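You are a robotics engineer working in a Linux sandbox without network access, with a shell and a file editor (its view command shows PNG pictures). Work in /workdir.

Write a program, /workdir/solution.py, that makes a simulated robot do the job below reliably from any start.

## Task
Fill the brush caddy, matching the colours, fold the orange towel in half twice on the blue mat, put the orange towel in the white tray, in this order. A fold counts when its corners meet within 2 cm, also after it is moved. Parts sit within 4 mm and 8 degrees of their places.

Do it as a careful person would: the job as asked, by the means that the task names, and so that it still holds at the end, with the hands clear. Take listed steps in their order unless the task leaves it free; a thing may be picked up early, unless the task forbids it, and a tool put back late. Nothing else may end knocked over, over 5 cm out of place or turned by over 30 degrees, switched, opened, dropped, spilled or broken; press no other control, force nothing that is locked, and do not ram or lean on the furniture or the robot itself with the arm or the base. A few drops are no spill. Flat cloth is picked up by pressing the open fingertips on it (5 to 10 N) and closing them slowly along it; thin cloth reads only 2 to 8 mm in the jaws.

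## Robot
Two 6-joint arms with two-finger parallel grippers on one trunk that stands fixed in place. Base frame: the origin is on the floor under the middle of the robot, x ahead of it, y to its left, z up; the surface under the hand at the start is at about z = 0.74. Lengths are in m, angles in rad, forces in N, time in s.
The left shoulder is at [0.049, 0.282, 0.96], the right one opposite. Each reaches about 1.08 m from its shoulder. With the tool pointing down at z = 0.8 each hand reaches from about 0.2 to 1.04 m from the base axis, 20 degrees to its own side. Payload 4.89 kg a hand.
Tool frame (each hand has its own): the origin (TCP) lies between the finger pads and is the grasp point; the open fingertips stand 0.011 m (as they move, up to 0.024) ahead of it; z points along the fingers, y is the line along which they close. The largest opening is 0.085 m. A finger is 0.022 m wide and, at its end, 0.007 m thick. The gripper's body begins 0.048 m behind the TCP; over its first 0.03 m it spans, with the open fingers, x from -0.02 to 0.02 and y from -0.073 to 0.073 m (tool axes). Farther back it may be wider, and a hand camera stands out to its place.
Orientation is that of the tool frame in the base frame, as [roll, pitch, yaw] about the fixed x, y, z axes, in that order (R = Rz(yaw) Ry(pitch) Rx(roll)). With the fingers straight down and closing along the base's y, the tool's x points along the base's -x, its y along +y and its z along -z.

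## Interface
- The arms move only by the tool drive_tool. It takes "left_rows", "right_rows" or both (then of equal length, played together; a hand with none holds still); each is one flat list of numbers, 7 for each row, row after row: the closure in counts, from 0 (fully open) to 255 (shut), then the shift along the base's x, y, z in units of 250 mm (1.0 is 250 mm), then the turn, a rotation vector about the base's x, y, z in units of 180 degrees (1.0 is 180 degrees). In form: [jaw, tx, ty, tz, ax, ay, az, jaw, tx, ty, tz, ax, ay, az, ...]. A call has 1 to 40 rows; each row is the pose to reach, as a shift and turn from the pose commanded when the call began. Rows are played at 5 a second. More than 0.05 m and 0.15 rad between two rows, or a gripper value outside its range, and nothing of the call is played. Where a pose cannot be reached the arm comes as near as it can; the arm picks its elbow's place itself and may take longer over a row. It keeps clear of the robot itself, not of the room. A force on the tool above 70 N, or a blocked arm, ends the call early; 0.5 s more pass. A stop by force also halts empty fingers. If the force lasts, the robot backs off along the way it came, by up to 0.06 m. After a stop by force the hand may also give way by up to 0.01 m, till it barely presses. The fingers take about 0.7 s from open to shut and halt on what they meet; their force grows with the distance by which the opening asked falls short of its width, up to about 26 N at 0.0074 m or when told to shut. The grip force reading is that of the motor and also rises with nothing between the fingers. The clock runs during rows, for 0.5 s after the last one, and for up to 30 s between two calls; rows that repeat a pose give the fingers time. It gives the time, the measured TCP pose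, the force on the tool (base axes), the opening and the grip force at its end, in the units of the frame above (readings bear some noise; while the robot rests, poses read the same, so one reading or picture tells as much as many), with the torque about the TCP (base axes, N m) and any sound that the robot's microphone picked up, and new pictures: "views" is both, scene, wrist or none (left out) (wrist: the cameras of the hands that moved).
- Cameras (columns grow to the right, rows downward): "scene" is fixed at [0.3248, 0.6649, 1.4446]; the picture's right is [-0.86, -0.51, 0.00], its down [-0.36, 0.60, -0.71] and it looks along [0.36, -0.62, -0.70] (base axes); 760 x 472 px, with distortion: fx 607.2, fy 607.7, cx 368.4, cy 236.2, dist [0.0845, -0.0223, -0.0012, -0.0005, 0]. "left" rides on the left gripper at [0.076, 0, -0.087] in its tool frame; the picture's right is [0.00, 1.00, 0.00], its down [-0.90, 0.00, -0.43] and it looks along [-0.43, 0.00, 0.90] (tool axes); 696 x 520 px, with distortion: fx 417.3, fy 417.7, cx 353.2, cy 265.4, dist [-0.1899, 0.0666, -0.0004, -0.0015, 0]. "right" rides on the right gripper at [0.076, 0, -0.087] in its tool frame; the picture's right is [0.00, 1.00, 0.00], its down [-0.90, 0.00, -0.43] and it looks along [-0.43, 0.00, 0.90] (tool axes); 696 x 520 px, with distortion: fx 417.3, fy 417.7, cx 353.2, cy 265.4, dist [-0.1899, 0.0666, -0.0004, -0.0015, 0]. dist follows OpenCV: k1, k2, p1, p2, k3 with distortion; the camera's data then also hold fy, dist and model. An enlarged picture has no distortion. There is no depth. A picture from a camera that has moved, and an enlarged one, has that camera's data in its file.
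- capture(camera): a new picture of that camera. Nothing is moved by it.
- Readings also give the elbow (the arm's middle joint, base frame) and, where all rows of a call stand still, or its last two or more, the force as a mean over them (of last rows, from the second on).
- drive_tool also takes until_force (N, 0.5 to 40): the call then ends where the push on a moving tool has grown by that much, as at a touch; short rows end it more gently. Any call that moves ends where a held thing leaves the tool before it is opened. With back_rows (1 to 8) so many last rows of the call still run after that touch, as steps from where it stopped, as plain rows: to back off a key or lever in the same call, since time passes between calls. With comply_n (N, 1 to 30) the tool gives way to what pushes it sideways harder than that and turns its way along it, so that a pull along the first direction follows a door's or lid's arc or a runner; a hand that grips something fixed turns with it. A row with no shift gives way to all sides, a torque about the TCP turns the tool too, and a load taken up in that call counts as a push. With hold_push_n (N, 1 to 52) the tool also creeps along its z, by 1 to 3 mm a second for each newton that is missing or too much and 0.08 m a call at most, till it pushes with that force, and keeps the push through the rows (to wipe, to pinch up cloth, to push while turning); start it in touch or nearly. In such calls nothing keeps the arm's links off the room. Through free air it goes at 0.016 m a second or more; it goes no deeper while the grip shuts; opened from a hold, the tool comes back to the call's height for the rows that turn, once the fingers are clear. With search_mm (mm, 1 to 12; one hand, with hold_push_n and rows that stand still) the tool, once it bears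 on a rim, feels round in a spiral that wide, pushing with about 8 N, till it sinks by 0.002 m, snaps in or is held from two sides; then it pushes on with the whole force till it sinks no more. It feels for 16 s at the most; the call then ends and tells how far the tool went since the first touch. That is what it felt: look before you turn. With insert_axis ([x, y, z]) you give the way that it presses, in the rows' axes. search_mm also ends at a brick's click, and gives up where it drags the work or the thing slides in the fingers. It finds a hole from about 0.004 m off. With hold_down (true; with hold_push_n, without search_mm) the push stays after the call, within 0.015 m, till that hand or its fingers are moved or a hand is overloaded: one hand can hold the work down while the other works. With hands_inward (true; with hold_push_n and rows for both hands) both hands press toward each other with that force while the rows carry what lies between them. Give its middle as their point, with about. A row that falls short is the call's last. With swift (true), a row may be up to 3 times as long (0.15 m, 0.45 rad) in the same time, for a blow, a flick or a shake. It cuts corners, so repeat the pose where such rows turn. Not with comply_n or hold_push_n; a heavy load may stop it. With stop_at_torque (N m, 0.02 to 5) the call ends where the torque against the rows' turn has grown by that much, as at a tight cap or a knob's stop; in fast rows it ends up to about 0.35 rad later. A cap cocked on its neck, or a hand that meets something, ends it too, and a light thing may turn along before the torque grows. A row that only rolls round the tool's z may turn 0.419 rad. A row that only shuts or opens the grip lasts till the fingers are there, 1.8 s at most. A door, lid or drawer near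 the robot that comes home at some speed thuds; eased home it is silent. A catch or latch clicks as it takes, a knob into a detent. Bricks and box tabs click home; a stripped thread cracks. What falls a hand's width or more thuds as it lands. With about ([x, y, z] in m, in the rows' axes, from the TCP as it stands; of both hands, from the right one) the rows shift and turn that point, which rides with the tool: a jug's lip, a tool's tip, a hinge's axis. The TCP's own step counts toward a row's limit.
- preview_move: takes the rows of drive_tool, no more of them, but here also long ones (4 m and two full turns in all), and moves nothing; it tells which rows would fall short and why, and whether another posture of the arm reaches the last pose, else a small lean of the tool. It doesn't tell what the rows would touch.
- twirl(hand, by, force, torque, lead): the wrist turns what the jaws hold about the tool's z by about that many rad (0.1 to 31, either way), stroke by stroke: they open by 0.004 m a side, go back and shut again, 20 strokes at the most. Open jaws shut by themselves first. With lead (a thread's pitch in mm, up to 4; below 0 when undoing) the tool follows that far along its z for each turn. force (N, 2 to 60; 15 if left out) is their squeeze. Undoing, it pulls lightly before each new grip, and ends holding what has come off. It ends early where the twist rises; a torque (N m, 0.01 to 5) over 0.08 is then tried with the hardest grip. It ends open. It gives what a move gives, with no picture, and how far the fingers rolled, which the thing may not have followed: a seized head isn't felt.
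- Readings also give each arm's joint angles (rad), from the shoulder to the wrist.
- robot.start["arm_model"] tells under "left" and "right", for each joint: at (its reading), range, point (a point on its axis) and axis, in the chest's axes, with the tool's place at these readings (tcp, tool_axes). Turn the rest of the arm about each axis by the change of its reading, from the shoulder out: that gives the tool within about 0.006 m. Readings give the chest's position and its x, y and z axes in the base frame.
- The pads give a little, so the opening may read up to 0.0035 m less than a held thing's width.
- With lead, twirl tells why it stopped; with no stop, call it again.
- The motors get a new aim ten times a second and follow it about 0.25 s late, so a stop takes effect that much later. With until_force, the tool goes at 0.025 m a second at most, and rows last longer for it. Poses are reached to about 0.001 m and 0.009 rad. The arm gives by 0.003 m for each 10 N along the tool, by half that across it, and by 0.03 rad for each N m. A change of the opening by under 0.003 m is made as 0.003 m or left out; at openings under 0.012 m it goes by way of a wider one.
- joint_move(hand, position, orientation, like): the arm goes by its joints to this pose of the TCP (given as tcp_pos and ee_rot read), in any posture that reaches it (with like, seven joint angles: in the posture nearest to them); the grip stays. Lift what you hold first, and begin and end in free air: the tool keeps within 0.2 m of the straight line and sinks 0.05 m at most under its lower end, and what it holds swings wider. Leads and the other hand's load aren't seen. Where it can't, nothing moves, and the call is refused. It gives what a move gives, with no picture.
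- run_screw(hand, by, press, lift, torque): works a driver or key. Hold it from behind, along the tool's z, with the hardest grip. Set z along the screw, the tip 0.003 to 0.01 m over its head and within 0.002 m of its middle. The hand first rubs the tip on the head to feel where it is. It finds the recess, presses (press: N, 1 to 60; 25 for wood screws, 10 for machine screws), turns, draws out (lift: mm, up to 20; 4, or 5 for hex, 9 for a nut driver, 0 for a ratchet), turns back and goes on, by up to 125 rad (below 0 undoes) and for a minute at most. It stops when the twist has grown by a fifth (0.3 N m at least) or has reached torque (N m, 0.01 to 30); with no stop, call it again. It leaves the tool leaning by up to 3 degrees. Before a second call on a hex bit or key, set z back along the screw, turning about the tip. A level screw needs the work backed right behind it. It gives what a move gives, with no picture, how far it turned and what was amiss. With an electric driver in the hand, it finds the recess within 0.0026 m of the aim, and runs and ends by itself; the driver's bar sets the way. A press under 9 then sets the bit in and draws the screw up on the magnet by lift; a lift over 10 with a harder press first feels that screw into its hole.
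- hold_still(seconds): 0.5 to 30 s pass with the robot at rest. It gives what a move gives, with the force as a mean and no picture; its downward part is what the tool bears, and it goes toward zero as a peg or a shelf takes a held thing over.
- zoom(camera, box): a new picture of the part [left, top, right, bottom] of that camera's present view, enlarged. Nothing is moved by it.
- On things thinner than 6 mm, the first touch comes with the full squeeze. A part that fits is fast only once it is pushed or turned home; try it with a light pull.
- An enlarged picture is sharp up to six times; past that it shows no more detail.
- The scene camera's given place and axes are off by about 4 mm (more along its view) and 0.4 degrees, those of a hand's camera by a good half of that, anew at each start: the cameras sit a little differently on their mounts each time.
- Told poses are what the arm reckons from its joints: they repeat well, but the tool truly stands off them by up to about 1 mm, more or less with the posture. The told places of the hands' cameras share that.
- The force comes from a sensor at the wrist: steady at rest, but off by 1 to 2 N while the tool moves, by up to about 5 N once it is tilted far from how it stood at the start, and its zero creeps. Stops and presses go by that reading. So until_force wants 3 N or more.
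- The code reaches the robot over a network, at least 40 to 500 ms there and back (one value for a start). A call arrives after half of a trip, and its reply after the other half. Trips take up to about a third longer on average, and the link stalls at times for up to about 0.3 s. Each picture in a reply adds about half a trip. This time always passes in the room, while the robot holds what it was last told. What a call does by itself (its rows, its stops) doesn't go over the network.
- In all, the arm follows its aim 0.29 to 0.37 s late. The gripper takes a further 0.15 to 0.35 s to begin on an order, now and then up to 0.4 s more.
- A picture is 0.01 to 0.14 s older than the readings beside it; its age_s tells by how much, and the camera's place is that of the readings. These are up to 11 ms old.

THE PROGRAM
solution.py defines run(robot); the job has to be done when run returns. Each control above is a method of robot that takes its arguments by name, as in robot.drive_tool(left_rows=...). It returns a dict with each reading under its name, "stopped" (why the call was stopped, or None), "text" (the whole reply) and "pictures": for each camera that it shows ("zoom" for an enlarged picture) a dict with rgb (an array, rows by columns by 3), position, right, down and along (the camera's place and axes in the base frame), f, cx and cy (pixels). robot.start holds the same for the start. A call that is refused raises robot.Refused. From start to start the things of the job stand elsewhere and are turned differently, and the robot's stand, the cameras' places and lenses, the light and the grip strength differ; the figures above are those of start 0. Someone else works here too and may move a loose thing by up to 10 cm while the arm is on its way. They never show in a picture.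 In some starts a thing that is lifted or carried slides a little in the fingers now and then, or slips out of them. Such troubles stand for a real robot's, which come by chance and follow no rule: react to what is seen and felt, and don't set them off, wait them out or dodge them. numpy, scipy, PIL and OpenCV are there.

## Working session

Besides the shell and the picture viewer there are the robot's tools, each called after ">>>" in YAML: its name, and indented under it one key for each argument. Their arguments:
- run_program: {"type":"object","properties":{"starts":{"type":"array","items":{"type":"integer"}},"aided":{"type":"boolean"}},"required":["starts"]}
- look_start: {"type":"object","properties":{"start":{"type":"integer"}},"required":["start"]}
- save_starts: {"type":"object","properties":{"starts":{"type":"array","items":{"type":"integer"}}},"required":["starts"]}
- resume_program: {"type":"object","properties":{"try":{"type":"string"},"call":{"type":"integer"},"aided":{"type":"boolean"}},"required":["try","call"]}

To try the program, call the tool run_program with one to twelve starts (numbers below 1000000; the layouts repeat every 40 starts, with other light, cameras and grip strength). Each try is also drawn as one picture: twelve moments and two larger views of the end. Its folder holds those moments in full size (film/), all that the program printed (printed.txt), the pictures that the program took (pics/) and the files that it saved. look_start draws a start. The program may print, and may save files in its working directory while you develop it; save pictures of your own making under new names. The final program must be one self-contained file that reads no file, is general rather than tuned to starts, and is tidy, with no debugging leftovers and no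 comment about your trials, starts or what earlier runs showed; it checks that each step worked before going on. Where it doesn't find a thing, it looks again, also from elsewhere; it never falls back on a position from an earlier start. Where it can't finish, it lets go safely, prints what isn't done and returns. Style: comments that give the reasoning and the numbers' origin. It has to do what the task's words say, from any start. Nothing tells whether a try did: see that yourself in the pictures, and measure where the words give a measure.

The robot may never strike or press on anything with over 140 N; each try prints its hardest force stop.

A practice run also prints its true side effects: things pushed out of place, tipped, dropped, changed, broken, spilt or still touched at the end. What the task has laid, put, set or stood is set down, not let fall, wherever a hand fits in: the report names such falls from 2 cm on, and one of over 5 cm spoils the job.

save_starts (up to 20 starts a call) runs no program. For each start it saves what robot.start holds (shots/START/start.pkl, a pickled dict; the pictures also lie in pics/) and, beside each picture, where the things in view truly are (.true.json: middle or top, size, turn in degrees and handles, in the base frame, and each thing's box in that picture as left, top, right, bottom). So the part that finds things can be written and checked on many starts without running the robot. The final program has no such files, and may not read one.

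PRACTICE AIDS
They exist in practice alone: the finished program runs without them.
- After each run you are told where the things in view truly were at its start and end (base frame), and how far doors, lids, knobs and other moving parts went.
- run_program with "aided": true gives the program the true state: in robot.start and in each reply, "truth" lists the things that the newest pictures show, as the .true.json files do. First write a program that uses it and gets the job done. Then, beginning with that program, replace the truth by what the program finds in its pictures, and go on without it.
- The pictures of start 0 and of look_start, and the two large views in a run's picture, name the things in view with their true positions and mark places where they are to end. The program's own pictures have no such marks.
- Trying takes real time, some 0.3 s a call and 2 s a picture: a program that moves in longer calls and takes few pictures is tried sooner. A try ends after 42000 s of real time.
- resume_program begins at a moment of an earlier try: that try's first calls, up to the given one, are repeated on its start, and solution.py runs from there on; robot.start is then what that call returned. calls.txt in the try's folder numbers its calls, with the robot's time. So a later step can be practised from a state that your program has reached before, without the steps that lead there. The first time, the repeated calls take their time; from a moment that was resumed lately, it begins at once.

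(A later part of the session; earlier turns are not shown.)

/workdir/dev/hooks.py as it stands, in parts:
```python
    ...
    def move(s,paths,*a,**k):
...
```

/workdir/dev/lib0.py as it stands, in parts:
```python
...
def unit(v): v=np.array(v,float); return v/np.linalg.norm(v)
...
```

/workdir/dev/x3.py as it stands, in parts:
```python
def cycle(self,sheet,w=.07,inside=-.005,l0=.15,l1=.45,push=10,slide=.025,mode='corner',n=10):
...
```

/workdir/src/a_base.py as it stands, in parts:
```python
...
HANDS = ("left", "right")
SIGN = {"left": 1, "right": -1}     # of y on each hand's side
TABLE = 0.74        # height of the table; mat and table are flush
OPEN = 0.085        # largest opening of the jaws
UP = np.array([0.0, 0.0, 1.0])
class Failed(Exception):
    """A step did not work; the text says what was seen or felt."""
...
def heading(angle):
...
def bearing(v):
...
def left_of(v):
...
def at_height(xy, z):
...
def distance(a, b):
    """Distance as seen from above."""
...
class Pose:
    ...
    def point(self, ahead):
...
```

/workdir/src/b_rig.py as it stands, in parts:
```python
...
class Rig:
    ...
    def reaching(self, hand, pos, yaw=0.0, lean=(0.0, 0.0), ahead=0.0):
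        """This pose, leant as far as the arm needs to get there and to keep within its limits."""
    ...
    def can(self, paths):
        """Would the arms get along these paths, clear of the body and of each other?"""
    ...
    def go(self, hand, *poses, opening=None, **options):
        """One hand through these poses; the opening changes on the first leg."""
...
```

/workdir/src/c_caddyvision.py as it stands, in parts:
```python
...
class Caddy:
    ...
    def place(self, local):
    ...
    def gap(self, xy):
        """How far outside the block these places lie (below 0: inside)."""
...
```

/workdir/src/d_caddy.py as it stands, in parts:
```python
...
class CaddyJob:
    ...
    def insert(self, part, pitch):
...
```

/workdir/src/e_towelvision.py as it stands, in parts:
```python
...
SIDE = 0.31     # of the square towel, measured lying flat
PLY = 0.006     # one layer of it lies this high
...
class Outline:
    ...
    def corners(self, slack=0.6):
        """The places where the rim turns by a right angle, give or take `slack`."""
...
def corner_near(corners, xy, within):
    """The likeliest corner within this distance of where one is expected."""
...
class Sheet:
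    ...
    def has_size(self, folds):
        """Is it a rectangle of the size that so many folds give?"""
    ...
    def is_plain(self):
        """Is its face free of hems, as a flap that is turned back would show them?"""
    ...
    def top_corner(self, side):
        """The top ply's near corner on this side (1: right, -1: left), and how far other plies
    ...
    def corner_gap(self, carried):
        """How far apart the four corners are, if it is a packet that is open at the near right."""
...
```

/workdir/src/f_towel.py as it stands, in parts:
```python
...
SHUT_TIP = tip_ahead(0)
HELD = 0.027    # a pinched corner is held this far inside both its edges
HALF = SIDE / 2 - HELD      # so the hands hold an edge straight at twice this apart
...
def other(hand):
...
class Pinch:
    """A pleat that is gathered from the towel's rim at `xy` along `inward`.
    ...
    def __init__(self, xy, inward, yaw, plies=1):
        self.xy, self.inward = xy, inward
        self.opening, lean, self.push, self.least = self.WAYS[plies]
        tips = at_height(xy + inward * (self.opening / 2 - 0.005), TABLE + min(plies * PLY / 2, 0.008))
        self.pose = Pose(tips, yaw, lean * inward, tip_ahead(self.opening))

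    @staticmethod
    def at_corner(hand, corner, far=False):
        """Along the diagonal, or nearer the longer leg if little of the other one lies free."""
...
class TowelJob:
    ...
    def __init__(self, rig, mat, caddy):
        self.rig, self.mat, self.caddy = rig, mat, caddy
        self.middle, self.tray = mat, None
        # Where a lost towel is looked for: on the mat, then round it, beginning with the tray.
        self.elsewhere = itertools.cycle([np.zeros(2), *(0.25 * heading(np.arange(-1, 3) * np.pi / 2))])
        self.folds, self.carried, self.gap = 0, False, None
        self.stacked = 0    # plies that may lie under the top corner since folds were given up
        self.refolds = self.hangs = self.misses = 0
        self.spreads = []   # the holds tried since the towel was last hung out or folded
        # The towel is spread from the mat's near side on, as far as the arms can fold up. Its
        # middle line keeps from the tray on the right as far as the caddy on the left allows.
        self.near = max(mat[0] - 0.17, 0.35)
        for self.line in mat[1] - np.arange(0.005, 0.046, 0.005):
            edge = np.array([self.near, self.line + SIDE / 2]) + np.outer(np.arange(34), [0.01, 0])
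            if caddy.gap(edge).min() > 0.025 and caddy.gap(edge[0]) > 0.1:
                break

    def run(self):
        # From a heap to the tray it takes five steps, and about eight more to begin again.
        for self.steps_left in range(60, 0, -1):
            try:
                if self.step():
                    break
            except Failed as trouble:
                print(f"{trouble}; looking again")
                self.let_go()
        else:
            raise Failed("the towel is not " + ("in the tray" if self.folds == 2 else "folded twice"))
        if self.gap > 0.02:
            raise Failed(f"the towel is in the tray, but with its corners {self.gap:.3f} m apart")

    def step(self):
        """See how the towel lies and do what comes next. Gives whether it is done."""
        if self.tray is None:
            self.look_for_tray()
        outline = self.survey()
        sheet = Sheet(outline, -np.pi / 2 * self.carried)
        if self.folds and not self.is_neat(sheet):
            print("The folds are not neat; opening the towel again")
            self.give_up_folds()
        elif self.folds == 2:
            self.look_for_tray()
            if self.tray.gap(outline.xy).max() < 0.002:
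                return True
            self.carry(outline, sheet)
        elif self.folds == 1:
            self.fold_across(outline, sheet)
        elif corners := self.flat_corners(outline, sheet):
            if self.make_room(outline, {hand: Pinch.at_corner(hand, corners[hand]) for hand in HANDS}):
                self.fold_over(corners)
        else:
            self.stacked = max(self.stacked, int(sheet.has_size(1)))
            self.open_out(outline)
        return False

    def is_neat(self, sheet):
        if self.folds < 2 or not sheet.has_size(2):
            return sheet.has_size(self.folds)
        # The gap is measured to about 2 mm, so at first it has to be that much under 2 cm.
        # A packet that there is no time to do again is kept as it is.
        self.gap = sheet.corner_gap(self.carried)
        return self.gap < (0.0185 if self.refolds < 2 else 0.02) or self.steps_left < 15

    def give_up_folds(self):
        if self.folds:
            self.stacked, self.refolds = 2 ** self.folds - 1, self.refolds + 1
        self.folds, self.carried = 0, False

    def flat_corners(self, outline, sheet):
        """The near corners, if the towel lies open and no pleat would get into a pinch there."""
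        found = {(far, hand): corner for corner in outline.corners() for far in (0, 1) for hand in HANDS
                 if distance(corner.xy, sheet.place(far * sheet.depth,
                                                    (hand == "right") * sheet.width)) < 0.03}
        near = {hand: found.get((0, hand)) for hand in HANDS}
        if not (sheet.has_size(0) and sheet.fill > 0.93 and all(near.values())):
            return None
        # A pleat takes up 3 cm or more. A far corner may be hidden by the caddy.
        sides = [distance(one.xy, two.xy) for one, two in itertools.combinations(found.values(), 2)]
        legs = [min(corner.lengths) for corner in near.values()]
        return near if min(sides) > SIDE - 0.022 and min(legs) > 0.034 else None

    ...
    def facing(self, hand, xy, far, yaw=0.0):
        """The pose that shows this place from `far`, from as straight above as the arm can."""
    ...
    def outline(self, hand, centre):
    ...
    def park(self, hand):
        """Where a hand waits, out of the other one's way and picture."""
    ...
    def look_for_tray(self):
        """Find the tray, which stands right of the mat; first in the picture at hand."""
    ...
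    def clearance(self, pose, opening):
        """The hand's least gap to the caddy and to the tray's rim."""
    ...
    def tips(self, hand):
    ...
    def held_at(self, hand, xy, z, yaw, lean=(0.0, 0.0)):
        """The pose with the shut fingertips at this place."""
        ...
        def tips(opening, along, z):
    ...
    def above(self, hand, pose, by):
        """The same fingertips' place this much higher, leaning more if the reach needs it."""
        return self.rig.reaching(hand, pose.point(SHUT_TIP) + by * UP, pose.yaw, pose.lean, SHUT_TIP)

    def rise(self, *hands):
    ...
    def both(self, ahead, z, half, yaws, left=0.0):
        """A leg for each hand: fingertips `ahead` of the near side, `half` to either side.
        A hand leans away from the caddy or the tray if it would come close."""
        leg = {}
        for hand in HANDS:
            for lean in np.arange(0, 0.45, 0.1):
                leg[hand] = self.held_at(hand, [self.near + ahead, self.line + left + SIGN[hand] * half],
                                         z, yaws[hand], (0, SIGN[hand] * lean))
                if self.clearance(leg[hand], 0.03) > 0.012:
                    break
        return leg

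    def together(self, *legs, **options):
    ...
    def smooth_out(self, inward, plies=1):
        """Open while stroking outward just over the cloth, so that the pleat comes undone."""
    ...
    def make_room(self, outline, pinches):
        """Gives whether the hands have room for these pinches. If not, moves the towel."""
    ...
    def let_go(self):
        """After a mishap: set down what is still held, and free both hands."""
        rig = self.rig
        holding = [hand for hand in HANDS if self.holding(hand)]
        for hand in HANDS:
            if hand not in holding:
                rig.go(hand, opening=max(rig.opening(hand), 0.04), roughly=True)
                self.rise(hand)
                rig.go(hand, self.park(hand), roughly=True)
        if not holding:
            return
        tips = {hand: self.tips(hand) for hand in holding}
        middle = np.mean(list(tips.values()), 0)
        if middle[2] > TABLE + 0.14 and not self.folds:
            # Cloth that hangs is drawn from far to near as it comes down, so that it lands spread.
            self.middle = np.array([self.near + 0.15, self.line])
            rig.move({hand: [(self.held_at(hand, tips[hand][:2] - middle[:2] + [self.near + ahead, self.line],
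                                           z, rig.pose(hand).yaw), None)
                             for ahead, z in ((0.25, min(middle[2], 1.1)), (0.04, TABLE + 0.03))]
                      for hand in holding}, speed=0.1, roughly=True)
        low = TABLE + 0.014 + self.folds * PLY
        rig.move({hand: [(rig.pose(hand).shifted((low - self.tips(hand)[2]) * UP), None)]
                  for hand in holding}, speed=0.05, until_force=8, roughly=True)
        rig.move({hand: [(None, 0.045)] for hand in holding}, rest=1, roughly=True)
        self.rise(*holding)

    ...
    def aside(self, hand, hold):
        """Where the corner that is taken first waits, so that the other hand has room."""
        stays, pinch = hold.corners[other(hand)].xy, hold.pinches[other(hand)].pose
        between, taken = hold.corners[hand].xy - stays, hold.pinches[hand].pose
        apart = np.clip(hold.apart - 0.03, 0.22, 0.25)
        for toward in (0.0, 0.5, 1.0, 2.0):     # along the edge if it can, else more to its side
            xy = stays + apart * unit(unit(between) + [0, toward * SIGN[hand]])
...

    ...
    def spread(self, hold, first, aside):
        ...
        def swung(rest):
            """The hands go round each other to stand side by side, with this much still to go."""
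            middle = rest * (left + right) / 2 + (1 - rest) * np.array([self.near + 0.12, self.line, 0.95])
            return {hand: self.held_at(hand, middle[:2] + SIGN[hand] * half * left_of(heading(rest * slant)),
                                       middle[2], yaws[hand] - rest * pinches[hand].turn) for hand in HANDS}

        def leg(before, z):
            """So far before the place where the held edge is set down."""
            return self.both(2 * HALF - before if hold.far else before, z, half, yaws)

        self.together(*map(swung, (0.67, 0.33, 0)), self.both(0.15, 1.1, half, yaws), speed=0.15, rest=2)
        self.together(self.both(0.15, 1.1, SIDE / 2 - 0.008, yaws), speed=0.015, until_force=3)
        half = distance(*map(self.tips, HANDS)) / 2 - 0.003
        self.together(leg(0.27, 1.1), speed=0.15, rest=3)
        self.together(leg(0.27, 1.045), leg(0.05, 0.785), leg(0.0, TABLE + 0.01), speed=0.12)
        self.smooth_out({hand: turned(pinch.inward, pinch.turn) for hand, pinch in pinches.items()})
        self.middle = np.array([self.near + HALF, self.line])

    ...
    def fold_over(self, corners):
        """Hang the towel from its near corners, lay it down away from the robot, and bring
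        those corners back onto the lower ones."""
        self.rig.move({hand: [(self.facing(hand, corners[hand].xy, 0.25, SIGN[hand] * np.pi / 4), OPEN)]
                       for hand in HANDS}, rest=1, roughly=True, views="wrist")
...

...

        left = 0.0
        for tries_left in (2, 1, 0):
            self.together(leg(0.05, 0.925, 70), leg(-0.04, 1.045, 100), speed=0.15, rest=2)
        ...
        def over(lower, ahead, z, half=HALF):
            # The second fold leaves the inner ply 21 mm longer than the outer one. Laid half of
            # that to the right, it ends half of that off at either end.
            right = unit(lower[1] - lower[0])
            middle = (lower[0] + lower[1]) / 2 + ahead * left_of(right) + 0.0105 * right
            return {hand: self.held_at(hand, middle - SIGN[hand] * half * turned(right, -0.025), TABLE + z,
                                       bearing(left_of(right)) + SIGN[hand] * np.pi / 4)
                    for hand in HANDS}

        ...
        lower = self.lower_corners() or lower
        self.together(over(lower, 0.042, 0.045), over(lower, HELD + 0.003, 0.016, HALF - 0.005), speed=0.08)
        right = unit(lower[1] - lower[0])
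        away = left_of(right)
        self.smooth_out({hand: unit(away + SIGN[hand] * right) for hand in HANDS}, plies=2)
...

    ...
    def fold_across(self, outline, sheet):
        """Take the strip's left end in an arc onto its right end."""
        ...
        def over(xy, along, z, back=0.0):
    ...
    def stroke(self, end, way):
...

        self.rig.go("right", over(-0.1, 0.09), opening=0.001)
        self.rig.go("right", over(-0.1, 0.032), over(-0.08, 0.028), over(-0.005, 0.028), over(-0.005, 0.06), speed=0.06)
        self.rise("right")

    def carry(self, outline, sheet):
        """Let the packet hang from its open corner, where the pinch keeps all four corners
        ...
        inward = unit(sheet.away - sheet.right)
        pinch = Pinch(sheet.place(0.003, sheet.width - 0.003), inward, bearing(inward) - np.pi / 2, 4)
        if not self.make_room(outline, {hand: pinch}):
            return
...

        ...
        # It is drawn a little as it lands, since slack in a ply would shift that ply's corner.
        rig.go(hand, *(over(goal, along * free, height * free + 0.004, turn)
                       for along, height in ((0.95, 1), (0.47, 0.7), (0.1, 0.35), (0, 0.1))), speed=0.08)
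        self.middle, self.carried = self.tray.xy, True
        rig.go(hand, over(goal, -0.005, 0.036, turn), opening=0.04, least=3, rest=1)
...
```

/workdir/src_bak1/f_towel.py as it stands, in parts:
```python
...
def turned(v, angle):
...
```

```bash
cd /workdir && python3 - <<'E'
import sys; sys.path.insert(0,'dev'); from ed import F
with F('src/f_towel.py') as f:
    f.rep('''        tips = at_height(xy + inward * (self.opening / 2 - 0.005), TABLE + min(plies * PLY / 2, 0.008))
''','''        tips = at_height(xy + inward * (self.opening / 2 - 0.005),
                         TABLE + min(plies * PLY / 2, 0.008))
''')
    f.between('''        self.elsewhere = itertools''','''        for self.line in''','''        around = 0.25 * heading(np.arange(-1, 3) * np.pi / 2)
        self.elsewhere = itertools.cycle([np.zeros(2), *around])
        self.folds, self.carried, self.gap = 0, False, None
        self.stacked = 0    # plies that may lie under the top corner since folds were given up
        self.refolds = 0    # how often folds were given up
        self.hangs = 0      # how often the towel was hung out
        self.misses = 0     # tries in a row that didn't get the towel into the air
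        self.spreads = []   # the holds tried since the towel was last hung out or folded
        # The towel is spread from the mat's near side on, as far as the arms can fold up. Its
        # middle line keeps from the tray on the right as far as the caddy on the left allows.
        self.near = max(mat[0] - 0.17, 0.38)
''')
    f.rep('''            raise Failed("the towel is not " + ("in the tray" if self.folds == 2 else "folded twice"))
''','''            raise Failed(f"the towel is not {'in the tray' if self.folds == 2 else 'folded twice'}")
''')
    f.between('''        if self.folds and not self.is_neat(sheet):''','''    def give_up_folds''','''        if self.folds and not self.is_neat(sheet):
            self.give_up_folds()
        elif self.folds == 2:
            self.look_for_tray()
            if self.tray.gap(outline.xy).max() < 0.002:
                return True
            self.carry(outline, sheet)
        elif self.folds == 1:
            self.fold_across(outline, sheet)
        elif corners := self.flat_corners(outline, sheet):
            pinches = {hand: Pinch.at_corner(hand, corners[hand]) for hand in HANDS}
            if self.make_room(outline, pinches):
                self.fold_over(corners)
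        else:
            if outline.area > 0.35 * SIDE ** 2:     # more than a packet covers
                self.stacked = int(self.stacked > 0 or sheet.has_size(1))
            self.open_out(outline)
        return False

    def is_neat(self, sheet):
        """Are the folds made so far good enough to go on?"""
        try:
            if not (sheet.has_size(self.folds) and sheet.is_plain()):
                raise Failed("the folded towel is out of shape")
            if self.folds == 1:
                # A corner that lies short now would be hidden by the second fold.
                if max(sheet.top_corner(side)[1] for side in (1, -1)) > 0.007:
                    raise Failed("the first fold's edges don't meet")
                return True
            # The gap is measured to about 2 mm, so at first it has to be that much under 2 cm.
            # A packet that there are no steps left to do again is kept as it is.
            self.gap = sheet.corner_gap(self.carried)
            if self.gap > (0.0185 if self.refolds < 2 else 0.02) and self.steps_left > 15:
                raise Failed(f"the corners lie {self.gap:.3f} m apart")
            return True
        except Failed as flaw:
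            print(f"{flaw}; opening the towel again")
            return False

''')
    f.between('''        found = {(far, hand)''','''        near = {hand: found''','''        places = {(far, hand): sheet.place(far * sheet.depth, (hand == "right") * sheet.width)
                  for far in (0, 1) for hand in HANDS}
        found = {key: corner for corner in outline.corners() for key, xy in places.items()
                 if distance(corner.xy, xy) < 0.03}
''')
    f.rep('''        return self.rig.reaching(hand, pose.point(SHUT_TIP) + by * UP, pose.yaw, pose.lean, SHUT_TIP)
''','''        tips = pose.point(SHUT_TIP)
        return self.held_at(hand, tips, tips[2] + by, pose.yaw, pose.lean)
''')
    f.between('''        """A leg for each hand: fingertips''','''                if self.clearance(leg''','''        """A leg for each hand: fingertips `ahead` of the near side, `half` to either side of a
        line that runs `left` of the middle one. A hand leans away from the caddy or the tray if
        it would come close."""
        leg = {}
        for hand in HANDS:
            xy = [self.near + ahead, self.line + left + SIGN[hand] * half]
            for lean in np.arange(0, 0.45, 0.1):
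                leg[hand] = self.held_at(hand, xy, z, yaws[hand], (0, SIGN[hand] * lean))
''')
    f.between('''            rig.move({hand: [(self.held_at(hand, tips[hand][:2] - middle''','''        low = TABLE''','''            way = [(self.middle + [0.1, 0], min(middle[2], 1.1)),
                   (self.middle - [0.11, 0], TABLE + 0.03)]
            rig.move({hand: [(self.held_at(hand, xy + (tips[hand] - middle)[:2], z,
                                           rig.pose(hand).yaw), None) for xy, z in way]
                      for hand in holding}, speed=0.1, roughly=True)
''')
    f.between('''        stays, pinch = hold.corners''','''        return None

    def open_out''','''        second = other(hand)
        stays, pinch = hold.corners[second].xy, hold.pinches[second].pose
        between, taken = hold.corners[hand].xy - stays, hold.pinches[hand].pose
        apart = np.clip(hold.apart - 0.03, 0.22, 0.25)
        comes = [self.park(second)] * 2 + [self.facing(second, stays, 0.25, pinch.yaw), pinch]
        for toward in (0.0, 0.5, 1.0, 2.0):     # along the edge if it can, else more to its side
            xy = stays + apart * unit(unit(between) + [0, toward * SIGN[hand]])
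            pose = self.held_at(hand, xy, TABLE + 0.09, taken.yaw)
            if self.clearance(pose, 0.02) > 0.015 and self.rig.can({
                    hand: [(taken, None)] + [(pose, None)] * 3,
                    second: [(leg, None) for leg in comes]}):
                return pose
''')
    f.between('''            """The hands go round each other''','''        def leg(before, z):''','''            """The hands go round each other to stand side by side, with this much still to go."""
            goal = np.array([self.near + 0.12, self.line, 0.95])
            middle = goal + rest * ((left + right) / 2 - goal)
            across = half * left_of(heading(rest * slant))
            return {hand: self.held_at(hand, middle[:2] + SIGN[hand] * across, middle[2],
                                       yaws[hand] - rest * pinches[hand].turn) for hand in HANDS}

''')
    f.rep('''        self.together(*map(swung, (0.67, 0.33, 0)), self.both(0.15, 1.1, half, yaws), speed=0.15, rest=2)
        self.together(self.both(0.15, 1.1, SIDE''','''        self.together(*map(swung, (0.67, 0.33, 0)), self.both(0.15, 1.1, half, yaws),
                      speed=0.15, rest=2)
        # The edge is pulled taut by feel, and eased again so that the grips aren't strained.
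        self.together(self.both(0.15, 1.1, SIDE''')
    f.rep('''        self.smooth_out({hand: turned(pinch.inward, pinch.turn) for hand, pinch in pinches.items()})
''','''        self.smooth_out({hand: turned(pinch.inward, pinch.turn) for hand, pinch in pinches.items()})
''')
    f.between('''        self.rig.move({hand: [(self.facing(hand, corners[hand].xy''','''        left = 0.0
''','''        self.rig.move({hand: [(self.facing(hand, corner.xy, 0.25, SIGN[hand] * np.pi / 4), OPEN)]
                       for hand, corner in corners.items()}, rest=1, roughly=True, views="wrist")
        seen = {hand: corner_near(self.outline(hand, corner.xy).corners(slack=1.0), corner.xy, 0.02)
                for hand, corner in corners.items()}
        self.pinch({hand: Pinch.at_corner(hand, seen[hand]) for hand in HANDS})

        def leg(ahead, z, degrees):
            yaws = {hand: SIGN[hand] * np.radians(degrees) for hand in HANDS}
            return self.both(ahead, z, HALF, yaws, left)

''')
    f.rep('0.0105 * right','0.01 * right')
    f.rep('inner ply 21 mm longer','inner ply 2 cm longer')
    f.rep('''            return {hand: self.held_at(hand, middle - SIGN[hand] * half * turned(right, -0.025), TABLE + z,
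''','''            along = half * turned(right, -0.025)    # the edge turns with that shift
            return {hand: self.held_at(hand, middle - SIGN[hand] * along, TABLE + z,
''')
    f.rep('''        self.together(over(lower, 0.042, 0.045), over(lower, HELD + 0.003, 0.016, HALF - 0.005), speed=0.08)
''','''        self.together(over(lower, 0.042, 0.045), over(lower, HELD + 0.003, 0.016, HALF - 0.005),
                      speed=0.08)
''')
    f.rep('''        self.rig.go("right", over(-0.1, 0.032), over(-0.08, 0.028), over(-0.005, 0.028), over(-0.005, 0.06), speed=0.06)
''','''        self.rig.go("right", over(-0.1, 0.032), over(-0.08, 0.028), over(-0.005, 0.028),
                    over(-0.005, 0.06), speed=0.06)
''')
    f.rep('''        pinch = Pinch(sheet.place(0.003, sheet.width - 0.003), inward, bearing(inward) - np.pi / 2, 4)
''','''        corner = sheet.place(0.003, sheet.width - 0.003)
        pinch = Pinch(corner, inward, bearing(inward) - np.pi / 2, plies=4)
''')
    f.rep('''        rig.go(hand, *(over(goal, along * free, height * free + 0.004, turn)
                       for along, height in ((0.95, 1), (0.47, 0.7), (0.1, 0.35), (0, 0.1))), speed=0.08)
''','''        way = free * np.array([(0.95, 1), (0.47, 0.7), (0.1, 0.35), (0, 0.1)])
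        rig.go(hand, *(over(goal, along, z + 0.004, turn) for along, z in way), speed=0.08)
''')
E
awk 'length>100{print FILENAME":"FNR": "$0}' src/*.py; cat src/c_caddyvision.py
```

```text
src/b_rig.py:75:         # The last joint less the first is about the yaw with its whole turns; the arms are mirrored.
src/b_rig.py:151:         """So many of the rows keep the hands apart. The robot's own guard leaves out the fingers."""
src/b_rig.py:154:         return list(itertools.takewhile(lambda row: hands_gap({**now, **row}.values()) > least, rows))
src/c_caddyvision.py:238:         points = (foot + np.linspace(part.body + 0.005, part.height - 0.003, 8)[:, None, None] * axis
src/d_caddy.py:98:         return joint_score(views, maps, part, self.seat(part), lowest=CADDY_TOP - HOLE_FLOOR) > least
src/e_towelvision.py:207:         return np.maximum(abs((xy - self.xy) @ along), abs((xy - self.xy) @ left_of(along))) - TRAY_HALF
src/e_towelvision.py:216:         return (ramp(on - np.maximum(outside, inside), 0, 0.15) * shown).sum() / max(shown.sum(), 50)
src/g_run.py:9:         view = rig.look("right", rig.reaching("right", at_height(mat + off, 1.1), 0.0, (-0.1, -0.1)),
# ---------------------------------------------------------------- seeing the caddy and its parts

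# The caddy, measured in pictures from above: a wooden block with two rows of three holes.
# Each hole has a coloured ring 6 mm wide. Listed: place along and across, and radius.
CADDY_HALF = np.array([0.085, 0.0575])
CADDY_TOP = TABLE + 0.036
HOLES = np.array([(-0.056, -0.028, 0.0132), (0.0, -0.028, 0.0132), (0.056, -0.028, 0.0132),
                  (-0.056, 0.028, 0.0183), (0.0, 0.028, 0.0132), (0.056, 0.028, 0.0183)])
RING = 0.006
FILLED_TOP = TABLE + 0.108      # the cap of a bottle that stands in it


class Caddy:
    """Where the caddy stands, and which hole has which colour."""

    def __init__(self, xy, yaw, colours=None):
        self.xy, self.yaw, self.colours = np.array(xy), float(yaw), colours

    def place(self, local):
        along = heading(self.yaw)
        local = np.asarray(local)
        return self.xy + local[..., :1] * along + local[..., 1:2] * left_of(along)

    def hole(self, colour):
        return self.place(HOLES[self.colours.index(colour), :2])

    def gap(self, xy):
        """How far outside the block these places lie (below 0: inside)."""
        along = heading(self.yaw)
        local = np.stack([(xy - self.xy) @ along, (xy - self.xy) @ left_of(along)], -1)
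        over = np.abs(local) - CADDY_HALF
        return np.linalg.norm(np.maximum(over, 0), axis=-1) + np.minimum(over.max(-1), 0)

    def clearance(self, points):
        """The least level gap between these points and the block with all its holes filled."""
        low, high = (points[points[:, 2] < top + 0.005, :2] for top in (CADDY_TOP, FILLED_TOP))
        to_parts = distance(high[:, None], self.place(HOLES[:, :2])) - HOLES[:, 2]
        return min(self.gap(low).min(initial=0.1), to_parts.min(initial=0.1))

    def hull(self, top=FILLED_TOP):
        corners = self.place(CADDY_HALF * np.array([(1, 1), (1, -1), (-1, 1), (-1, -1)]))
        return at_height(corners[:, None], [TABLE, top]).reshape(-1, 3)

    def circles(self, widen):
        """Points and outward normals of a circle round each hole, `widen` off its edge."""
        out = heading(np.linspace(0, 2 * np.pi, 36, endpoint=False))
        xy = self.place(HOLES[:, :2])[:, None] + (HOLES[:, 2, None, None] + widen) * out
        return at_height(xy, CADDY_TOP), at_height(np.broadcast_to(out, xy.shape), 0)

    def outline(self):
        """Points and normals of all edges of the top."""
        points, normals = np.concatenate([self.circles(0), self.circles(RING)], 1).reshape(2, -1, 3)
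        sides = heading(np.arange(4) * np.pi / 2)[:, None]
        border = (sides + np.linspace(-0.95, 0.95, 30)[:, None] * left_of(sides)) * CADDY_HALF
        out = np.repeat(self.place(sides) - self.xy, 30, 1)
        return (np.concatenate([points, at_height(self.place(border), CADDY_TOP).reshape(-1, 3)]),
                np.concatenate([normals, at_height(out, 0).reshape(-1, 3)]))


def caddy_template(yaw, step):
    """What the top should show, turned by `yaw`: weights for wood and for coloured rings."""
    xy = Grid(np.zeros(2), 0.11, step).xy
    local = np.stack([xy @ heading(yaw), xy @ left_of(heading(yaw))], -1)
    off_hole = np.min([distance(local, hole) - hole[2] for hole in HOLES], 0)
    off_block = (np.abs(local) - CADDY_HALF).max(-1)
    rings = (off_hole > 0) & (off_hole < RING)
    face = (off_hole > RING) & (off_block < 0)
    round_it = (off_block > 0) & (off_block < 0.008)
    return face - 1.0 * rings - 0.5 * round_it, rings - 0.5 * face


def fit_caddy(view, caddy):
    """Set the edges of rings and block on the picture's edges. Gives the caddy and how well
    the part of it that shows fits, from 0 to 1; a true fit gives 0.5 to 0.6."""
    def score(place):
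        return view.edge(*Caddy(place[:2], place[2]).outline()).sum()

    place, total = climb(score, [*caddy.xy, caddy.yaw], [0.001, 0.001, 0.015], 4)
    caddy = Caddy(place[:2], place[2], caddy.colours)
    fit = total / max(view.sample(view.free, caddy.outline()[0]).sum(), 60)
    if caddy.colours:
        # The holes repeat, so a caddy moved by just one hole would fit but for its colours.
        rings = [(view.sample(view.colour(colour) * view.free, ring), view.sample(view.free, ring))
                 for colour, ring in zip(caddy.colours, caddy.circles(RING / 2)[0])
                 if colour != "black"]
        right, shown = np.sum(rings, (0, 2))
        fit *= ramp((right + 3) / (shown + 3), 0.3, 0.6)
    return caddy, fit


def find_caddy(view, near, reach):
    """The caddy within `reach` of `near` and how well it fits, from 0 to 1."""
    grid = Grid(near, reach + 0.11, 0.002)
    top = at_height(grid.xy, CADDY_TOP)
    paints = np.max([view.colour(part.colour) for part in PARTS if part.colour != "black"], 0)
    wood = view.sample(view.colour("wood") * ramp(view.sat, 0.68, 0.56) * view.free, top)
    paint = view.sample(paints * view.free, top)
    trials = []
    for yaw in np.radians(np.arange(0, 360, 4)):
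        for_wood, for_paint = caddy_template(yaw, grid.step)
        xy, score = grid.best(grid.match(wood, for_wood) + grid.match(paint, for_paint))
        trials.append((score, *xy, yaw))
    score, x, y, yaw = max(trials)
    # The block looks nearly the same turned half round; only the rings' sizes tell.
    both = [fit_caddy(view, Caddy((x, y), yaw + turn)) for turn in (0, np.pi)]
    return max(both, key=lambda found: found[1])[0], score


def read_ring_colours(view, caddy):
    """The colour of each hole, or None if some ring doesn't show its colour."""
    rings = caddy.circles(RING / 2)[0]
    match = np.zeros((len(HOLES), len(PARTS)))
    for k, part in enumerate(PARTS):
        # The black ring shines grey under a lamp, so it is told by having no colour.
        has = ramp(view.sat, 0.4, 0.25) if part.colour == "black" else view.colour(part.colour)
        fits = np.abs(HOLES[:, 2] - part.radius) < 0.003
        match[:, k] = view.sample(has * view.free, rings).mean(1) * fits
    holes, parts = optimize.linear_sum_assignment(-match)
    return [PARTS[k].colour for k in parts] if match[holes, parts].min() > 0.25 else None


class Part:
    """A brush or bottle: a coloured cylinder, with bristles or a cap from `body` up to `height`."""

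    def __init__(self, colour, kind):
        self.colour, self.name = colour, f"{colour} {kind}"
        # Measured in side views. A bottle's lowest 10 mm are clear, so its colour begins higher.
        # It is gripped high on the body, so that the fingers stay over its neighbours in the caddy.
        sizes = {"brush": (0.012, 0.0, 0.07, 0.088, 0.055),
                 "bottle": (0.0173, 0.01, 0.072, 0.1, 0.06)}
        self.radius, self.clear, self.body, self.height, self.grip = sizes[kind]

    def hull(self, foot, axis=UP):
        """Points round both ends."""
        across = unit(np.cross(axis, [0.6, 0.7, 0.4]))
        turn = heading(np.linspace(0, 2 * np.pi, 12, endpoint=False))
        rim = (self.radius + 0.001) * turn @ [across, np.cross(axis, across)]
        return np.concatenate([foot + rim, foot + self.height * axis + rim])


PARTS = [Part(colour, "brush") for colour in ("red", "green", "yellow", "black")]
PARTS += [Part(colour, "bottle") for colour in ("teal", "purple")]
TOP_RADIUS = 0.0112     # of the bristles and of the cap alike


def sight_lines(view, foot, axis):
    """Directions square to a cylinder's axis: away from the camera and sideways; and the slant."""
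    ray = unit(foot + 0.035 * axis - view.origin)
    across = ray - axis * np.sum(ray * axis, -1, keepdims=True)
    return unit(across), np.cross(axis, unit(across)), np.linalg.norm(across, axis=-1)


def part_score(view, has, part, foot, axis=UP, lowest=0.0):
    """How well the part's colour fits the picture with its foot at these places, and how much
    of it shows there. What is nearer its foot than `lowest` is hidden."""
    away, side, slant = sight_lines(view, foot, axis)
    r = part.radius
    along = np.linspace(max(part.clear, lowest) + 0.006, part.body - 0.006, 4)

    def ribs(offsets, along=along):
        return np.stack([foot + offset + t * axis for offset in offsets for t in along], -2)

    body = ribs([r * (np.sin(a) * side - np.cos(a) * away) for a in (-0.8, 0, 0.8)])
    free = view.sample(view.free, body)
    score = (view.sample(has, body) * free).sum(-1) / np.maximum(free.sum(-1), 1)
    not_there = [(0.8, ribs([(r + 0.005) * side, -(r + 0.005) * side]))]
    if not lowest:
        not_there.append((0.3, ribs([-(r + 0.002) * away], [-0.004, -0.01])))
    if part.colour != "black":      # bristles may be black
        not_there.append((0.3, ribs([0 * away], [part.height])))
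    for weight, points in not_there:
        score -= weight * view.sample(has, points).mean(-1)
    # Seen along its axis, a part shows next to nothing of its side.
    return score, free.mean(-1) * ramp(slant, 0.03, 0.25)


def joint_score(views, maps, part, foot, axis=UP, lowest=0.0):
    """The part's score over several pictures, each counting as far as it shows the part."""
    scores, shown = np.swapaxes([part_score(view, has, part, foot, axis, lowest)
                                 for view, has in zip(views, maps)], 0, 1)
    return (scores * shown).sum(0) / (shown.sum(0) + 0.2)


def colour_maps(views, part):
    return [view.colour(part.colour) * view.free for view in views]


def find_part(views, part, grid, caddy, axes=(UP,)):
    """The most likely foot of the part on the table, its axis (one of `axes`), and the score."""
    maps, trials = colour_maps(views, part), []
    for axis in axes:
        height = TABLE + part.radius * (1 - axis[2])
        feet = at_height(grid.xy - part.body / 2 * axis[:2], height)    # the grid is of middles
        score = joint_score(views, maps, part, feet, axis)
        xy, score = grid.best(score * (caddy.gap(grid.xy) > part.radius - 0.004))
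        trials.append((at_height(xy - part.body / 2 * axis[:2], height), axis, score))
    return max(trials, key=lambda trial: trial[2])


LEVEL_AXES = at_height(heading(np.arange(16) * np.pi / 8), 0)


def outline_score(view, has, part, foot, axis=UP):
    """How well the part's two side lines lie on edges of the picture, with its colour inside."""
    out = sight_lines(view, foot, axis)[1] * np.array([1, -1])[:, None, None]
    along = np.linspace(part.clear + 0.004, part.body - 0.008, 14)[:, None]
    points = foot + along * axis + part.radius * out
    return (view.edge(points, out) * (0.3 + view.sample(has, points - 0.003 * out))).mean()


def fit_standing(views, part, foot):
    """The exact foot of a standing part; each picture fixes it across its line of sight."""
    maps = [view.colour(part.colour) for view in views]

    def score(xy):
        return np.mean([outline_score(view, has, part, at_height(xy, TABLE))
                        for view, has in zip(views, maps)])

    trials = Grid(foot, 0.005, 0.001).xy.reshape(-1, 2)
    return at_height(climb(score, max(trials, key=score), [0.0005, 0.0005], 2)[0], TABLE)


def fit_lying(views, part, foot, axis):
    """The exact foot and axis of a lying part. Its top is the end that shows bristles or a cap."""
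    maps = colour_maps(views, part)
    middle = foot + part.body / 2 * axis

    def laid(place):
        axis = at_height(heading(place[2]), 0)
        return at_height(place[:2], foot[2]) - part.body / 2 * axis, axis

    def score(place):
        lines = [outline_score(view, has, part, *laid(place)) for view, has in zip(views, maps)]
        return joint_score(views, maps, part, *laid(place)) + np.mean(lines)

    def busy_top(foot, axis):
        across = np.cross(UP, axis)
        points = (foot + np.linspace(part.body + 0.005, part.height - 0.003, 8)[:, None, None] * axis
                  + np.linspace(-TOP_RADIUS - 0.001, TOP_RADIUS + 0.001, 40)[:, None] * across)
        return np.mean([view.edge(points, across).mean() for view in views])

    both = [laid(climb(score, [*middle[:2], bearing(axis) + turn], [0.004, 0.004, 0.1])[0])
            for turn in (0, np.pi)]
    return max(both, key=lambda found: busy_top(*found))


MAT_HALF = 0.21     # the mat is square and lies square to the robot


def find_mat(views, near, reach):
    """The mat's middle: where blue and the towel's orange fill its square. And the score."""
    grid = Grid(near, reach + MAT_HALF + 0.04, 0.005)
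    table = at_height(grid.xy, TABLE)
    seen = sum(view.sample((2 * np.maximum(view.colour("blue"), view.colour("orange")) - 1)
                           * view.free, table) for view in views)
    inside = np.abs(Grid(np.zeros(2), MAT_HALF + 0.04, grid.step).xy).max(-1) <= MAT_HALF
    return grid.best(grid.match(np.clip(seen, -1, 1), 2.0 * inside - 1))
```

```bash
cd /workdir && cat src/d_caddy.py
```

```text
# ---------------------------------------------------------------- filling the caddy

HOLE_FLOOR = TABLE + 0.008      # felt with a part
PAD = 0.012     # the middle of the pads' hold lies this far ahead of the TCP
# A foot carried this high clears a seated bottle, also after sliding 25 mm in the fingers.
CARRY = HOLE_FLOOR + 0.1 + 0.027
NEAR = CADDY_TOP + 0.04     # from here down a foot goes by feel
# A lying part is gripped with the tool pitched by this much toward its foot. A quarter turn
# later it stands, with the tool pitched about as much the other way.
LYING_PITCH = -0.85


class CaddyJob:
    """The left hand puts each part into the hole of its colour."""

    hand = "left"

    def __init__(self, rig, mat):
        self.rig, self.mat = rig, mat
        self.caddy = None
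        self.loose = {}     # part -> foot and axis, for those on the table
        self.seated = set()
        self.tried = set()
        self.surveys = 0

    def run(self):
        for _ in range(12):
            try:
                self.survey()
                # Standing parts first, as they may be in the way of a fallen one; and the low
                # brushes before the bottles, so that the hand seldom works beside a bottle.
                for part in sorted(self.loose, key=lambda part: (
                        self.loose[part][1][2] < 0.5, part in self.tried, PARTS.index(part))):
                    self.put_in(part)
            except Failed as trouble:
                print(f"{trouble}; looking again")
                self.let_go()
            if len(self.seated) == len(PARTS):
                return
        raise Failed("not in the caddy: "
                     + ", ".join(part.name for part in PARTS if part not in self.seated))

    # ------------------------------------------------------------ looking

    def above(self, xy, z, yaw=0.0, lean=(0.0, 0.0)):
        return self.rig.reaching(self.hand, at_height(xy, z), yaw, lean)

    def survey(self):
        """Find the caddy and the parts, left of the mat, from three places high up."""
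        # Each new survey stands a little elsewhere, to see what was hidden from the last.
        middle = self.mat + [0, 0.33] + 0.06 * heading(2.4 * self.surveys) * min(self.surveys, 1)
        self.surveys += 1
        stands = [((-0.15, -0.2), 0.5, -0.1), ((-0.15, 0.22), -0.5, -0.1), ((0.04, 0), 0, -0.25)]
        views = [self.rig.look(self.hand, self.above(middle + off, 1.1, yaw, back * heading(yaw)),
                               opening=OPEN) for off, yaw, back in stands]
        self.inspect_caddy(max((find_caddy(view, middle, 0.33) for view in views),
                               key=lambda found: found[1])[0])
        self.loose = {}
        for part in self.tried - self.seated:       # it may have slipped into its hole
            if self.shows_in_hole(views, part):
                self.seated.add(part)
        # The area searched begins at the table's near edge, just before the mat's.
        area = self.mat + [0.1, 0.3], 0.345
        # Black comes last: shadows and bristles are dark too, so all that is known is left out.
        for part in sorted(set(PARTS) - self.seated, key=lambda part: part.colour == "black"):
            if part.colour == "black":
                self.hide_known(views, block=True)
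            found = [find_part(views, part, Grid(*area, 0.004), self.caddy)]
            if part in self.tried or (found[0][2] < 0.5 and self.surveys > 1):
                found.append(find_part(views, part, Grid(*area, 0.007), self.caddy, LEVEL_AXES))
            foot, axis, score = max(found, key=lambda trial: trial[2])
            if score > 0.25:
                self.loose[part] = foot, axis

    def inspect_caddy(self, rough):
        """Fit the caddy from close by and, the first time, read the colours of its rings."""
        colours = self.caddy and self.caddy.colours
        for yaw in (0.0, -0.8, 0.8):
            view = self.rig.look(self.hand, self.above(rough.xy, CARRY + 0.06, yaw))
            caddy, fit = fit_caddy(view, Caddy(rough.xy, rough.yaw, colours))
            if fit < 0.35:
                caddy, _ = find_caddy(view, rough.xy, 0.12)
                caddy, fit = fit_caddy(view, Caddy(caddy.xy, caddy.yaw, colours))
            caddy.colours = colours or read_ring_colours(view, caddy)
            if fit >= 0.35 and caddy.colours:
                self.caddy = caddy
                return
        raise Failed("the caddy and its coloured rings were not seen")

    def seat(self, part):
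        return at_height(self.caddy.hole(part.colour), HOLE_FLOOR)

    def shows_in_hole(self, views, part):
        # In the caddy the black handle mirrors the wood, so only its darkness tells. The limits
        # lie halfway between the scores of an empty hole and of a filled one.
        colour, least = ("dark", 0.4) if part.colour == "black" else (part.colour, 0.25)
        maps = [view.colour(colour) * view.free for view in views]
        return joint_score(views, maps, part, self.seat(part), lowest=CADDY_TOP - HOLE_FLOOR) > least

    def known(self, but=None):
        """Each part whose place is known, with its foot and axis."""
        places = {**self.loose, **{part: (self.seat(part), UP) for part in self.seated}}
        return [(part, *place) for part, place in places.items() if part is not but]

    def hide_known(self, views, but=None, block=False):
        for view in views:
            if block:
                view.hide(self.caddy.hull(CADDY_TOP))
            for part, foot, axis in self.known(but):
                view.hide(part.hull(foot, axis), 1)

    def locate(self, part, yaw):
        """Find a loose part exactly, from two sides, ending over it at about this yaw."""
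        foot, axis = self.loose[part]
        middle = foot + part.body / 2 * axis
        aside = -1.2 if yaw > bearing(self.rig.outward(self.hand, middle)) else 1.2
        views = [self.rig.look(self.hand, self.above(middle, CARRY + 0.025, turn),
                               opening=self.wide(part)) for turn in (yaw + aside, yaw)]
        grid = Grid(middle, 0.04, 0.0025)
        foot, axis, score = max((find_part(views, part, grid, self.caddy, axes)
                                 for axes in ([UP], LEVEL_AXES)), key=lambda trial: trial[2])
        if axis[2]:
            foot = fit_standing(views, part, foot)
        else:
            foot, axis = fit_lying(views, part, foot, axis)
        # Someone may have moved it between the two pictures, so the last must show it by itself.
        last, shown = part_score(views[-1], views[-1].colour(part.colour), part, foot, axis)
        if score < 0.3 or (shown > 0.5 and last < 0.15):
            raise Failed(f"the {part.name} is not where it was seen before")
        self.loose[part] = foot, axis
        return foot, axis

    def follow_caddy(self, view):
        """Fit the caddy anew, as it may have been moved. Gives how far it was off."""
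        caddy, fit = fit_caddy(view, self.caddy)
        if fit < 0.35:
            caddy, _ = find_caddy(view, self.caddy.xy, 0.12)
            caddy, fit = fit_caddy(view, Caddy(caddy.xy, caddy.yaw, self.caddy.colours))
        if fit < 0.35:
            raise Failed("the caddy is not where it was")
        off = distance(caddy.place(HOLES[:, :2]), self.caddy.place(HOLES[:, :2])).max()
        self.caddy = caddy
        return off

    # ------------------------------------------------------------ planning

    @staticmethod
    def wide(part):
        return 2 * part.radius + 0.02

    @staticmethod
    def holding(point, yaw, pitch):
        """The pads' hold at this point. The jaws' line is level, so a part that is taken upright
        is upright again wherever the tool has the same pitch about that line."""
        return Pose(point, yaw, pitch * heading(yaw), PAD)

    def lifted(self, pose, z):
        """The same hold at height z, leaning more if the reach needs it."""
        return self.rig.reaching(self.hand, at_height(pose.point(PAD), z), pose.yaw, pose.lean, PAD)

    def room(self, pose, points, part):
        """The least gap between the hand, coming straight down to this pose, and other things."""
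        points = pose.pos + points @ pose.rot.T
        gaps = [0.02, *self.caddy.gap(points[points[:, 2] < CADDY_TOP + 0.002, :2])]
        for other, foot, axis in self.known(but=part):
            if axis[2]:
                discs = [(foot, other.radius, foot[2] + other.body + 0.003),
                         (foot, TOP_RADIUS, foot[2] + other.height)]
            else:
                discs = [(foot + along * axis, other.radius, foot[2] + other.radius)
                         for along in np.linspace(0.005, other.height - 0.005, 5)]
            for centre, radius, top in discs:
                gaps.extend(distance(points[points[:, 2] < top + 0.002], centre) - radius - 0.001)
        return min(gaps)

    def within_reach(self, pose):
        """Can the hand be here and 7 cm higher, with its wrist well inside its range?"""
        outward = bearing(self.rig.outward(self.hand, pose.pos))
        return (self.rig.spare_reach(self.hand, pose.shifted(0.07 * UP)) > 0.008
                and self.rig.spare_fold(self.hand, pose) > 0
                and abs(pose.yaw - outward) < 2.2)

    def best_hold(self, part, foot, pitch):
        """Of the holds on an upright part, the one with most room; and that room."""
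        outward = bearing(self.rig.outward(self.hand, foot))
        points = hand_points(self.wide(part))
        trials = [(-1.0, -1.0, None)]
        for turn in np.arange(-1.6, 1.61, 0.1):
            pose = self.holding(foot + part.grip * UP, outward + turn, pitch)
            if self.within_reach(pose):
                room = self.room(pose, points, part)
                trials.append((room - 0.003 * abs(turn), room, pose))
        _, room, pose = max(trials, key=lambda trial: trial[0])
        return pose, room

    def plan(self, part):
        """How to hold a standing part: with the least pitch that reaches both it and its hole."""
        trials = []
        for pitch in sorted(0.05 * np.arange(-4, 11), key=abs):
            pose, room = self.best_hold(part, self.loose[part][0], pitch)
            room = min(room, self.best_hold(part, self.seat(part), pitch)[1], 0.004)
            trials.append((room - 0.004 * abs(pitch), pose, pitch))
            if room == 0.004:
                break
        room, pose, pitch = max(trials, key=lambda trial: trial[0])
        if room < -0.008:
            raise Failed(f"the hand can't get at the {part.name} or its hole")
        return pose, pitch

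    def righting(self, part, middle, yaw):
        """The two holds that stand up a part lying here toward `yaw`; None if there is no room."""
        taken = self.holding(at_height(middle, TABLE + part.radius + 0.004), yaw, LYING_PITCH)
        stood = self.holding(at_height(middle, TABLE + part.body / 2), yaw, LYING_PITCH + np.pi / 2)
        points = hand_points(self.wide(part))
        if all(self.within_reach(pose) and self.room(pose, points, part) > 0.012
               for pose in (taken, stood)):
            return taken, stood
        return None

    def free_spots(self, part, near):
        """Places on the table left of the mat that are well clear of all things, nearest first."""
        xy = Grid(self.mat + [0, 0.38], 0.18, 0.03).xy.reshape(-1, 2)
        clear = (self.caddy.gap(xy) > 0.07) & (distance(xy, self.rig.axis[self.hand]) < 0.75)
        for _, foot, _ in self.known(but=part):
            clear &= distance(xy, foot) > 0.09
        return sorted(xy[clear], key=lambda spot: distance(spot, near))

    # ------------------------------------------------------------ moving

    def put_in(self, part):
        self.tried.add(part)
        foot, axis = self.loose[part]
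        yaw = self.plan(part)[0].yaw if axis[2] else bearing(self.rig.outward(self.hand, foot))
        if not self.locate(part, yaw)[1][2]:
            self.stand_up(part)
            if not self.locate(part, self.plan(part)[0].yaw)[1][2]:
                raise Failed(f"the {part.name} fell over again")
        hold, pitch = self.plan(part)
        self.take(part, hold)
        try:
            self.insert(part, pitch)
        except Failed:
            if self.holds(part):
                self.put_aside(part, pitch)
            raise
        # It was felt to go down where the hole was seen; so it is in, if the caddy has stayed put.
        view = self.rig.look(self.hand, self.above(self.seat(part), CARRY + 0.04,
                                                   self.rig.pose(self.hand).yaw))
        view.hide(part.hull(self.seat(part)))
        self.hide_known([view])
        if self.follow_caddy(view) > 0.008:
            raise Failed(f"the caddy has moved while the {part.name} was put in")
        self.seated.add(part)

    def holds(self, part):
        # The pads give by up to 3.5 mm, and a brush's collar is 2.5 mm wider than its handle.
        opening = self.rig.opening(self.hand)
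        return not self.rig.asked[self.hand] and 0.018 < opening < 2 * part.radius + 0.006

    def check_held(self, part):
        if not self.holds(part):
            raise Failed(f"the {part.name} is not between the jaws")

    def take(self, part, hold, lift=CARRY):
        """Come down on the part by feel, grip it and lift its foot to `lift`."""
        rig, hand = self.rig, self.hand
        over = self.lifted(hold, CARRY + 0.01)
        rig.go(hand, over, hold.shifted(0.06 * UP), opening=self.wide(part), rest=1)
        if rig.go(hand, hold, speed=0.025, until_force=6):
            raise Failed(f"the fingers met something on the way down to the {part.name}")
        rig.go(hand, opening=0.0, rest=1)
        self.check_held(part)
        del self.loose[part]
        rig.go(hand, hold.shifted(0.06 * UP), self.lifted(hold, lift + part.grip), speed=0.15)
        self.check_held(part)

    def lower(self, hold, above=0.035, speed=0.02):
        """Bring the hold down by feel till the part stands on something. Gives how far above
        `hold` that was; a part that has slid in the fingers stands early."""
        rig, hand = self.rig, self.hand
        rig.go(hand, hold.shifted(above * UP), speed=0.15, rest=1)
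        rig.go(hand, hold.shifted(-0.006 * UP), speed=speed, until_force=5)
        return rig.pose(hand).pos[2] - hold.pos[2]

    def insert(self, part, pitch):
        rig, hand = self.rig, self.hand
        # Look from the carrying height, then from just over the hole, till the caddy stays put.
        height, depth = CARRY, CADDY_TOP - HOLE_FLOOR
        for _ in range(6):
            hold, _ = self.best_hold(part, self.seat(part), pitch)
            if hold is None:
                raise Failed(f"the hole for the {part.name} is out of reach")
            view = rig.look(hand, self.lifted(hold, height + part.grip))
            self.check_held(part)
            held = view.tool.point(PAD)
            view.hide(np.concatenate([part.hull(held - (part.grip + slid) * UP)
                                      for slid in (0, 0.02)]), 3)
            self.hide_known([view])
            if self.follow_caddy(view) > 0.008:
                rig.go(hand, self.lifted(view.tool, CARRY + part.grip))
                height = CARRY
            elif height == CARRY:
                height = NEAR
            else:
                break
        else:
            raise Failed("the caddy keeps moving")
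        hold = self.holding(self.seat(part) + part.grip * UP, hold.yaw, pitch)
        short = self.lower(hold, NEAR - HOLE_FLOOR - 0.005, speed=0.015)
        self.check_held(part)
        if short > depth - 0.006:       # on the rim: the hole has little over 1 mm of play
            rig.go(hand, least=2, hold_push_n=9, search_mm=5, insert_axis=[0, 0, -1])
            short = rig.pose(hand).pos[2] - hold.pos[2]
        if short > depth - 0.003:
            raise Failed(f"the {part.name} doesn't go into its hole")
        self.let_go()

    def put_aside(self, part, pitch):
        """Stand the held part on a free spot of the table."""
        here = self.rig.pose(self.hand)
        self.rig.go(self.hand, self.lifted(here, CARRY + part.grip), speed=0.15)
        for spot in self.free_spots(part, here.pos):
            hold, room = self.best_hold(part, at_height(spot, TABLE), pitch)
            if room > 0.01:
                self.rig.go(self.hand, self.lifted(hold, CARRY + part.grip))
                self.lower(hold, above=0.06)
                return

    def stand_up(self, part):
        """Stand a fallen part on its foot, after laying it elsewhere if it has no room here."""
        rig, hand = self.rig, self.hand
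        for _ in range(3):
            foot, axis = self.loose[part]
            middle = foot + part.body / 2 * axis
            outward = bearing(rig.outward(hand, middle))
            holds = self.righting(part, middle, wrap(bearing(axis), outward))
            if holds:
                break
            self.lay_elsewhere(part, middle, wrap(bearing(axis), outward), outward)
            if self.locate(part, rig.pose(hand).yaw)[1][2]:
                return
        else:
            raise Failed(f"there is no room to stand the {part.name} up")
        taken, stood = holds
        self.take(part, taken, lift=TABLE + 0.03)
        rig.go(hand, stood.shifted(0.05 * UP), turn=0.5)
        self.check_held(part)
        self.lower(stood, above=0.025, speed=0.012)
        self.loose[part] = at_height(middle, TABLE), UP
        self.let_go()

    def lay_elsewhere(self, part, middle, toward, outward):
        """Take a lying part from above and lay it crosswise on a free spot."""
        rig, hand = self.rig, self.hand
        yaw = outward + wrap(2 * (toward - outward)) / 2     # either end may be ahead
        points = hand_points(self.wide(part))
        # With the fingertips 3 mm over the table the pads reach below the part's middle.
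        middle = at_height(middle, TABLE + 0.016)
        holds = [self.holding(middle + along * at_height(heading(toward), 0), yaw, pitch)
                 for pitch in (0, 0.2, -0.2, 0.4, -0.4) for along in (0, 0.015, -0.015, 0.028)]
        hold = max(holds, key=lambda pose: min(self.room(pose, points, part), 0.005)
                   - (not self.within_reach(pose)))
        for spot, side in itertools.product(self.free_spots(part, middle), (1, -1)):
            ahead = bearing(rig.outward(hand, spot))
            turned = yaw + wrap(ahead + side * np.pi / 2 - toward)
            if abs(turned - ahead) < 1.7 and self.righting(part, spot, ahead + side * np.pi / 2):
                break
        else:
            raise Failed(f"there is no free spot for the {part.name}")
        self.take(part, hold)
        laid = self.holding(at_height(spot, hold.point(PAD)[2]), turned, hold.lean @ heading(yaw))
        rig.go(hand, self.lifted(laid, CARRY + part.grip))
        self.check_held(part)
        self.lower(laid, above=0.025, speed=0.012)
        axis = at_height(heading(ahead + side * np.pi / 2), 0)
        self.loose[part] = at_height(spot, TABLE + part.radius) - part.body / 2 * axis, axis
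        self.let_go()

    def let_go(self):
        """Open by a little and rise straight up, clear of all parts."""
        rig, hand = self.rig, self.hand
        if not rig.asked[hand]:
            rig.go(hand, opening=rig.opening(hand) + 0.016, rest=1)
        pose = rig.pose(hand)
        if pose.point(PAD)[2] < CARRY:
            rig.go(hand, pose.shifted(0.04 * UP), self.lifted(pose, CARRY + 0.02), speed=0.15)
```

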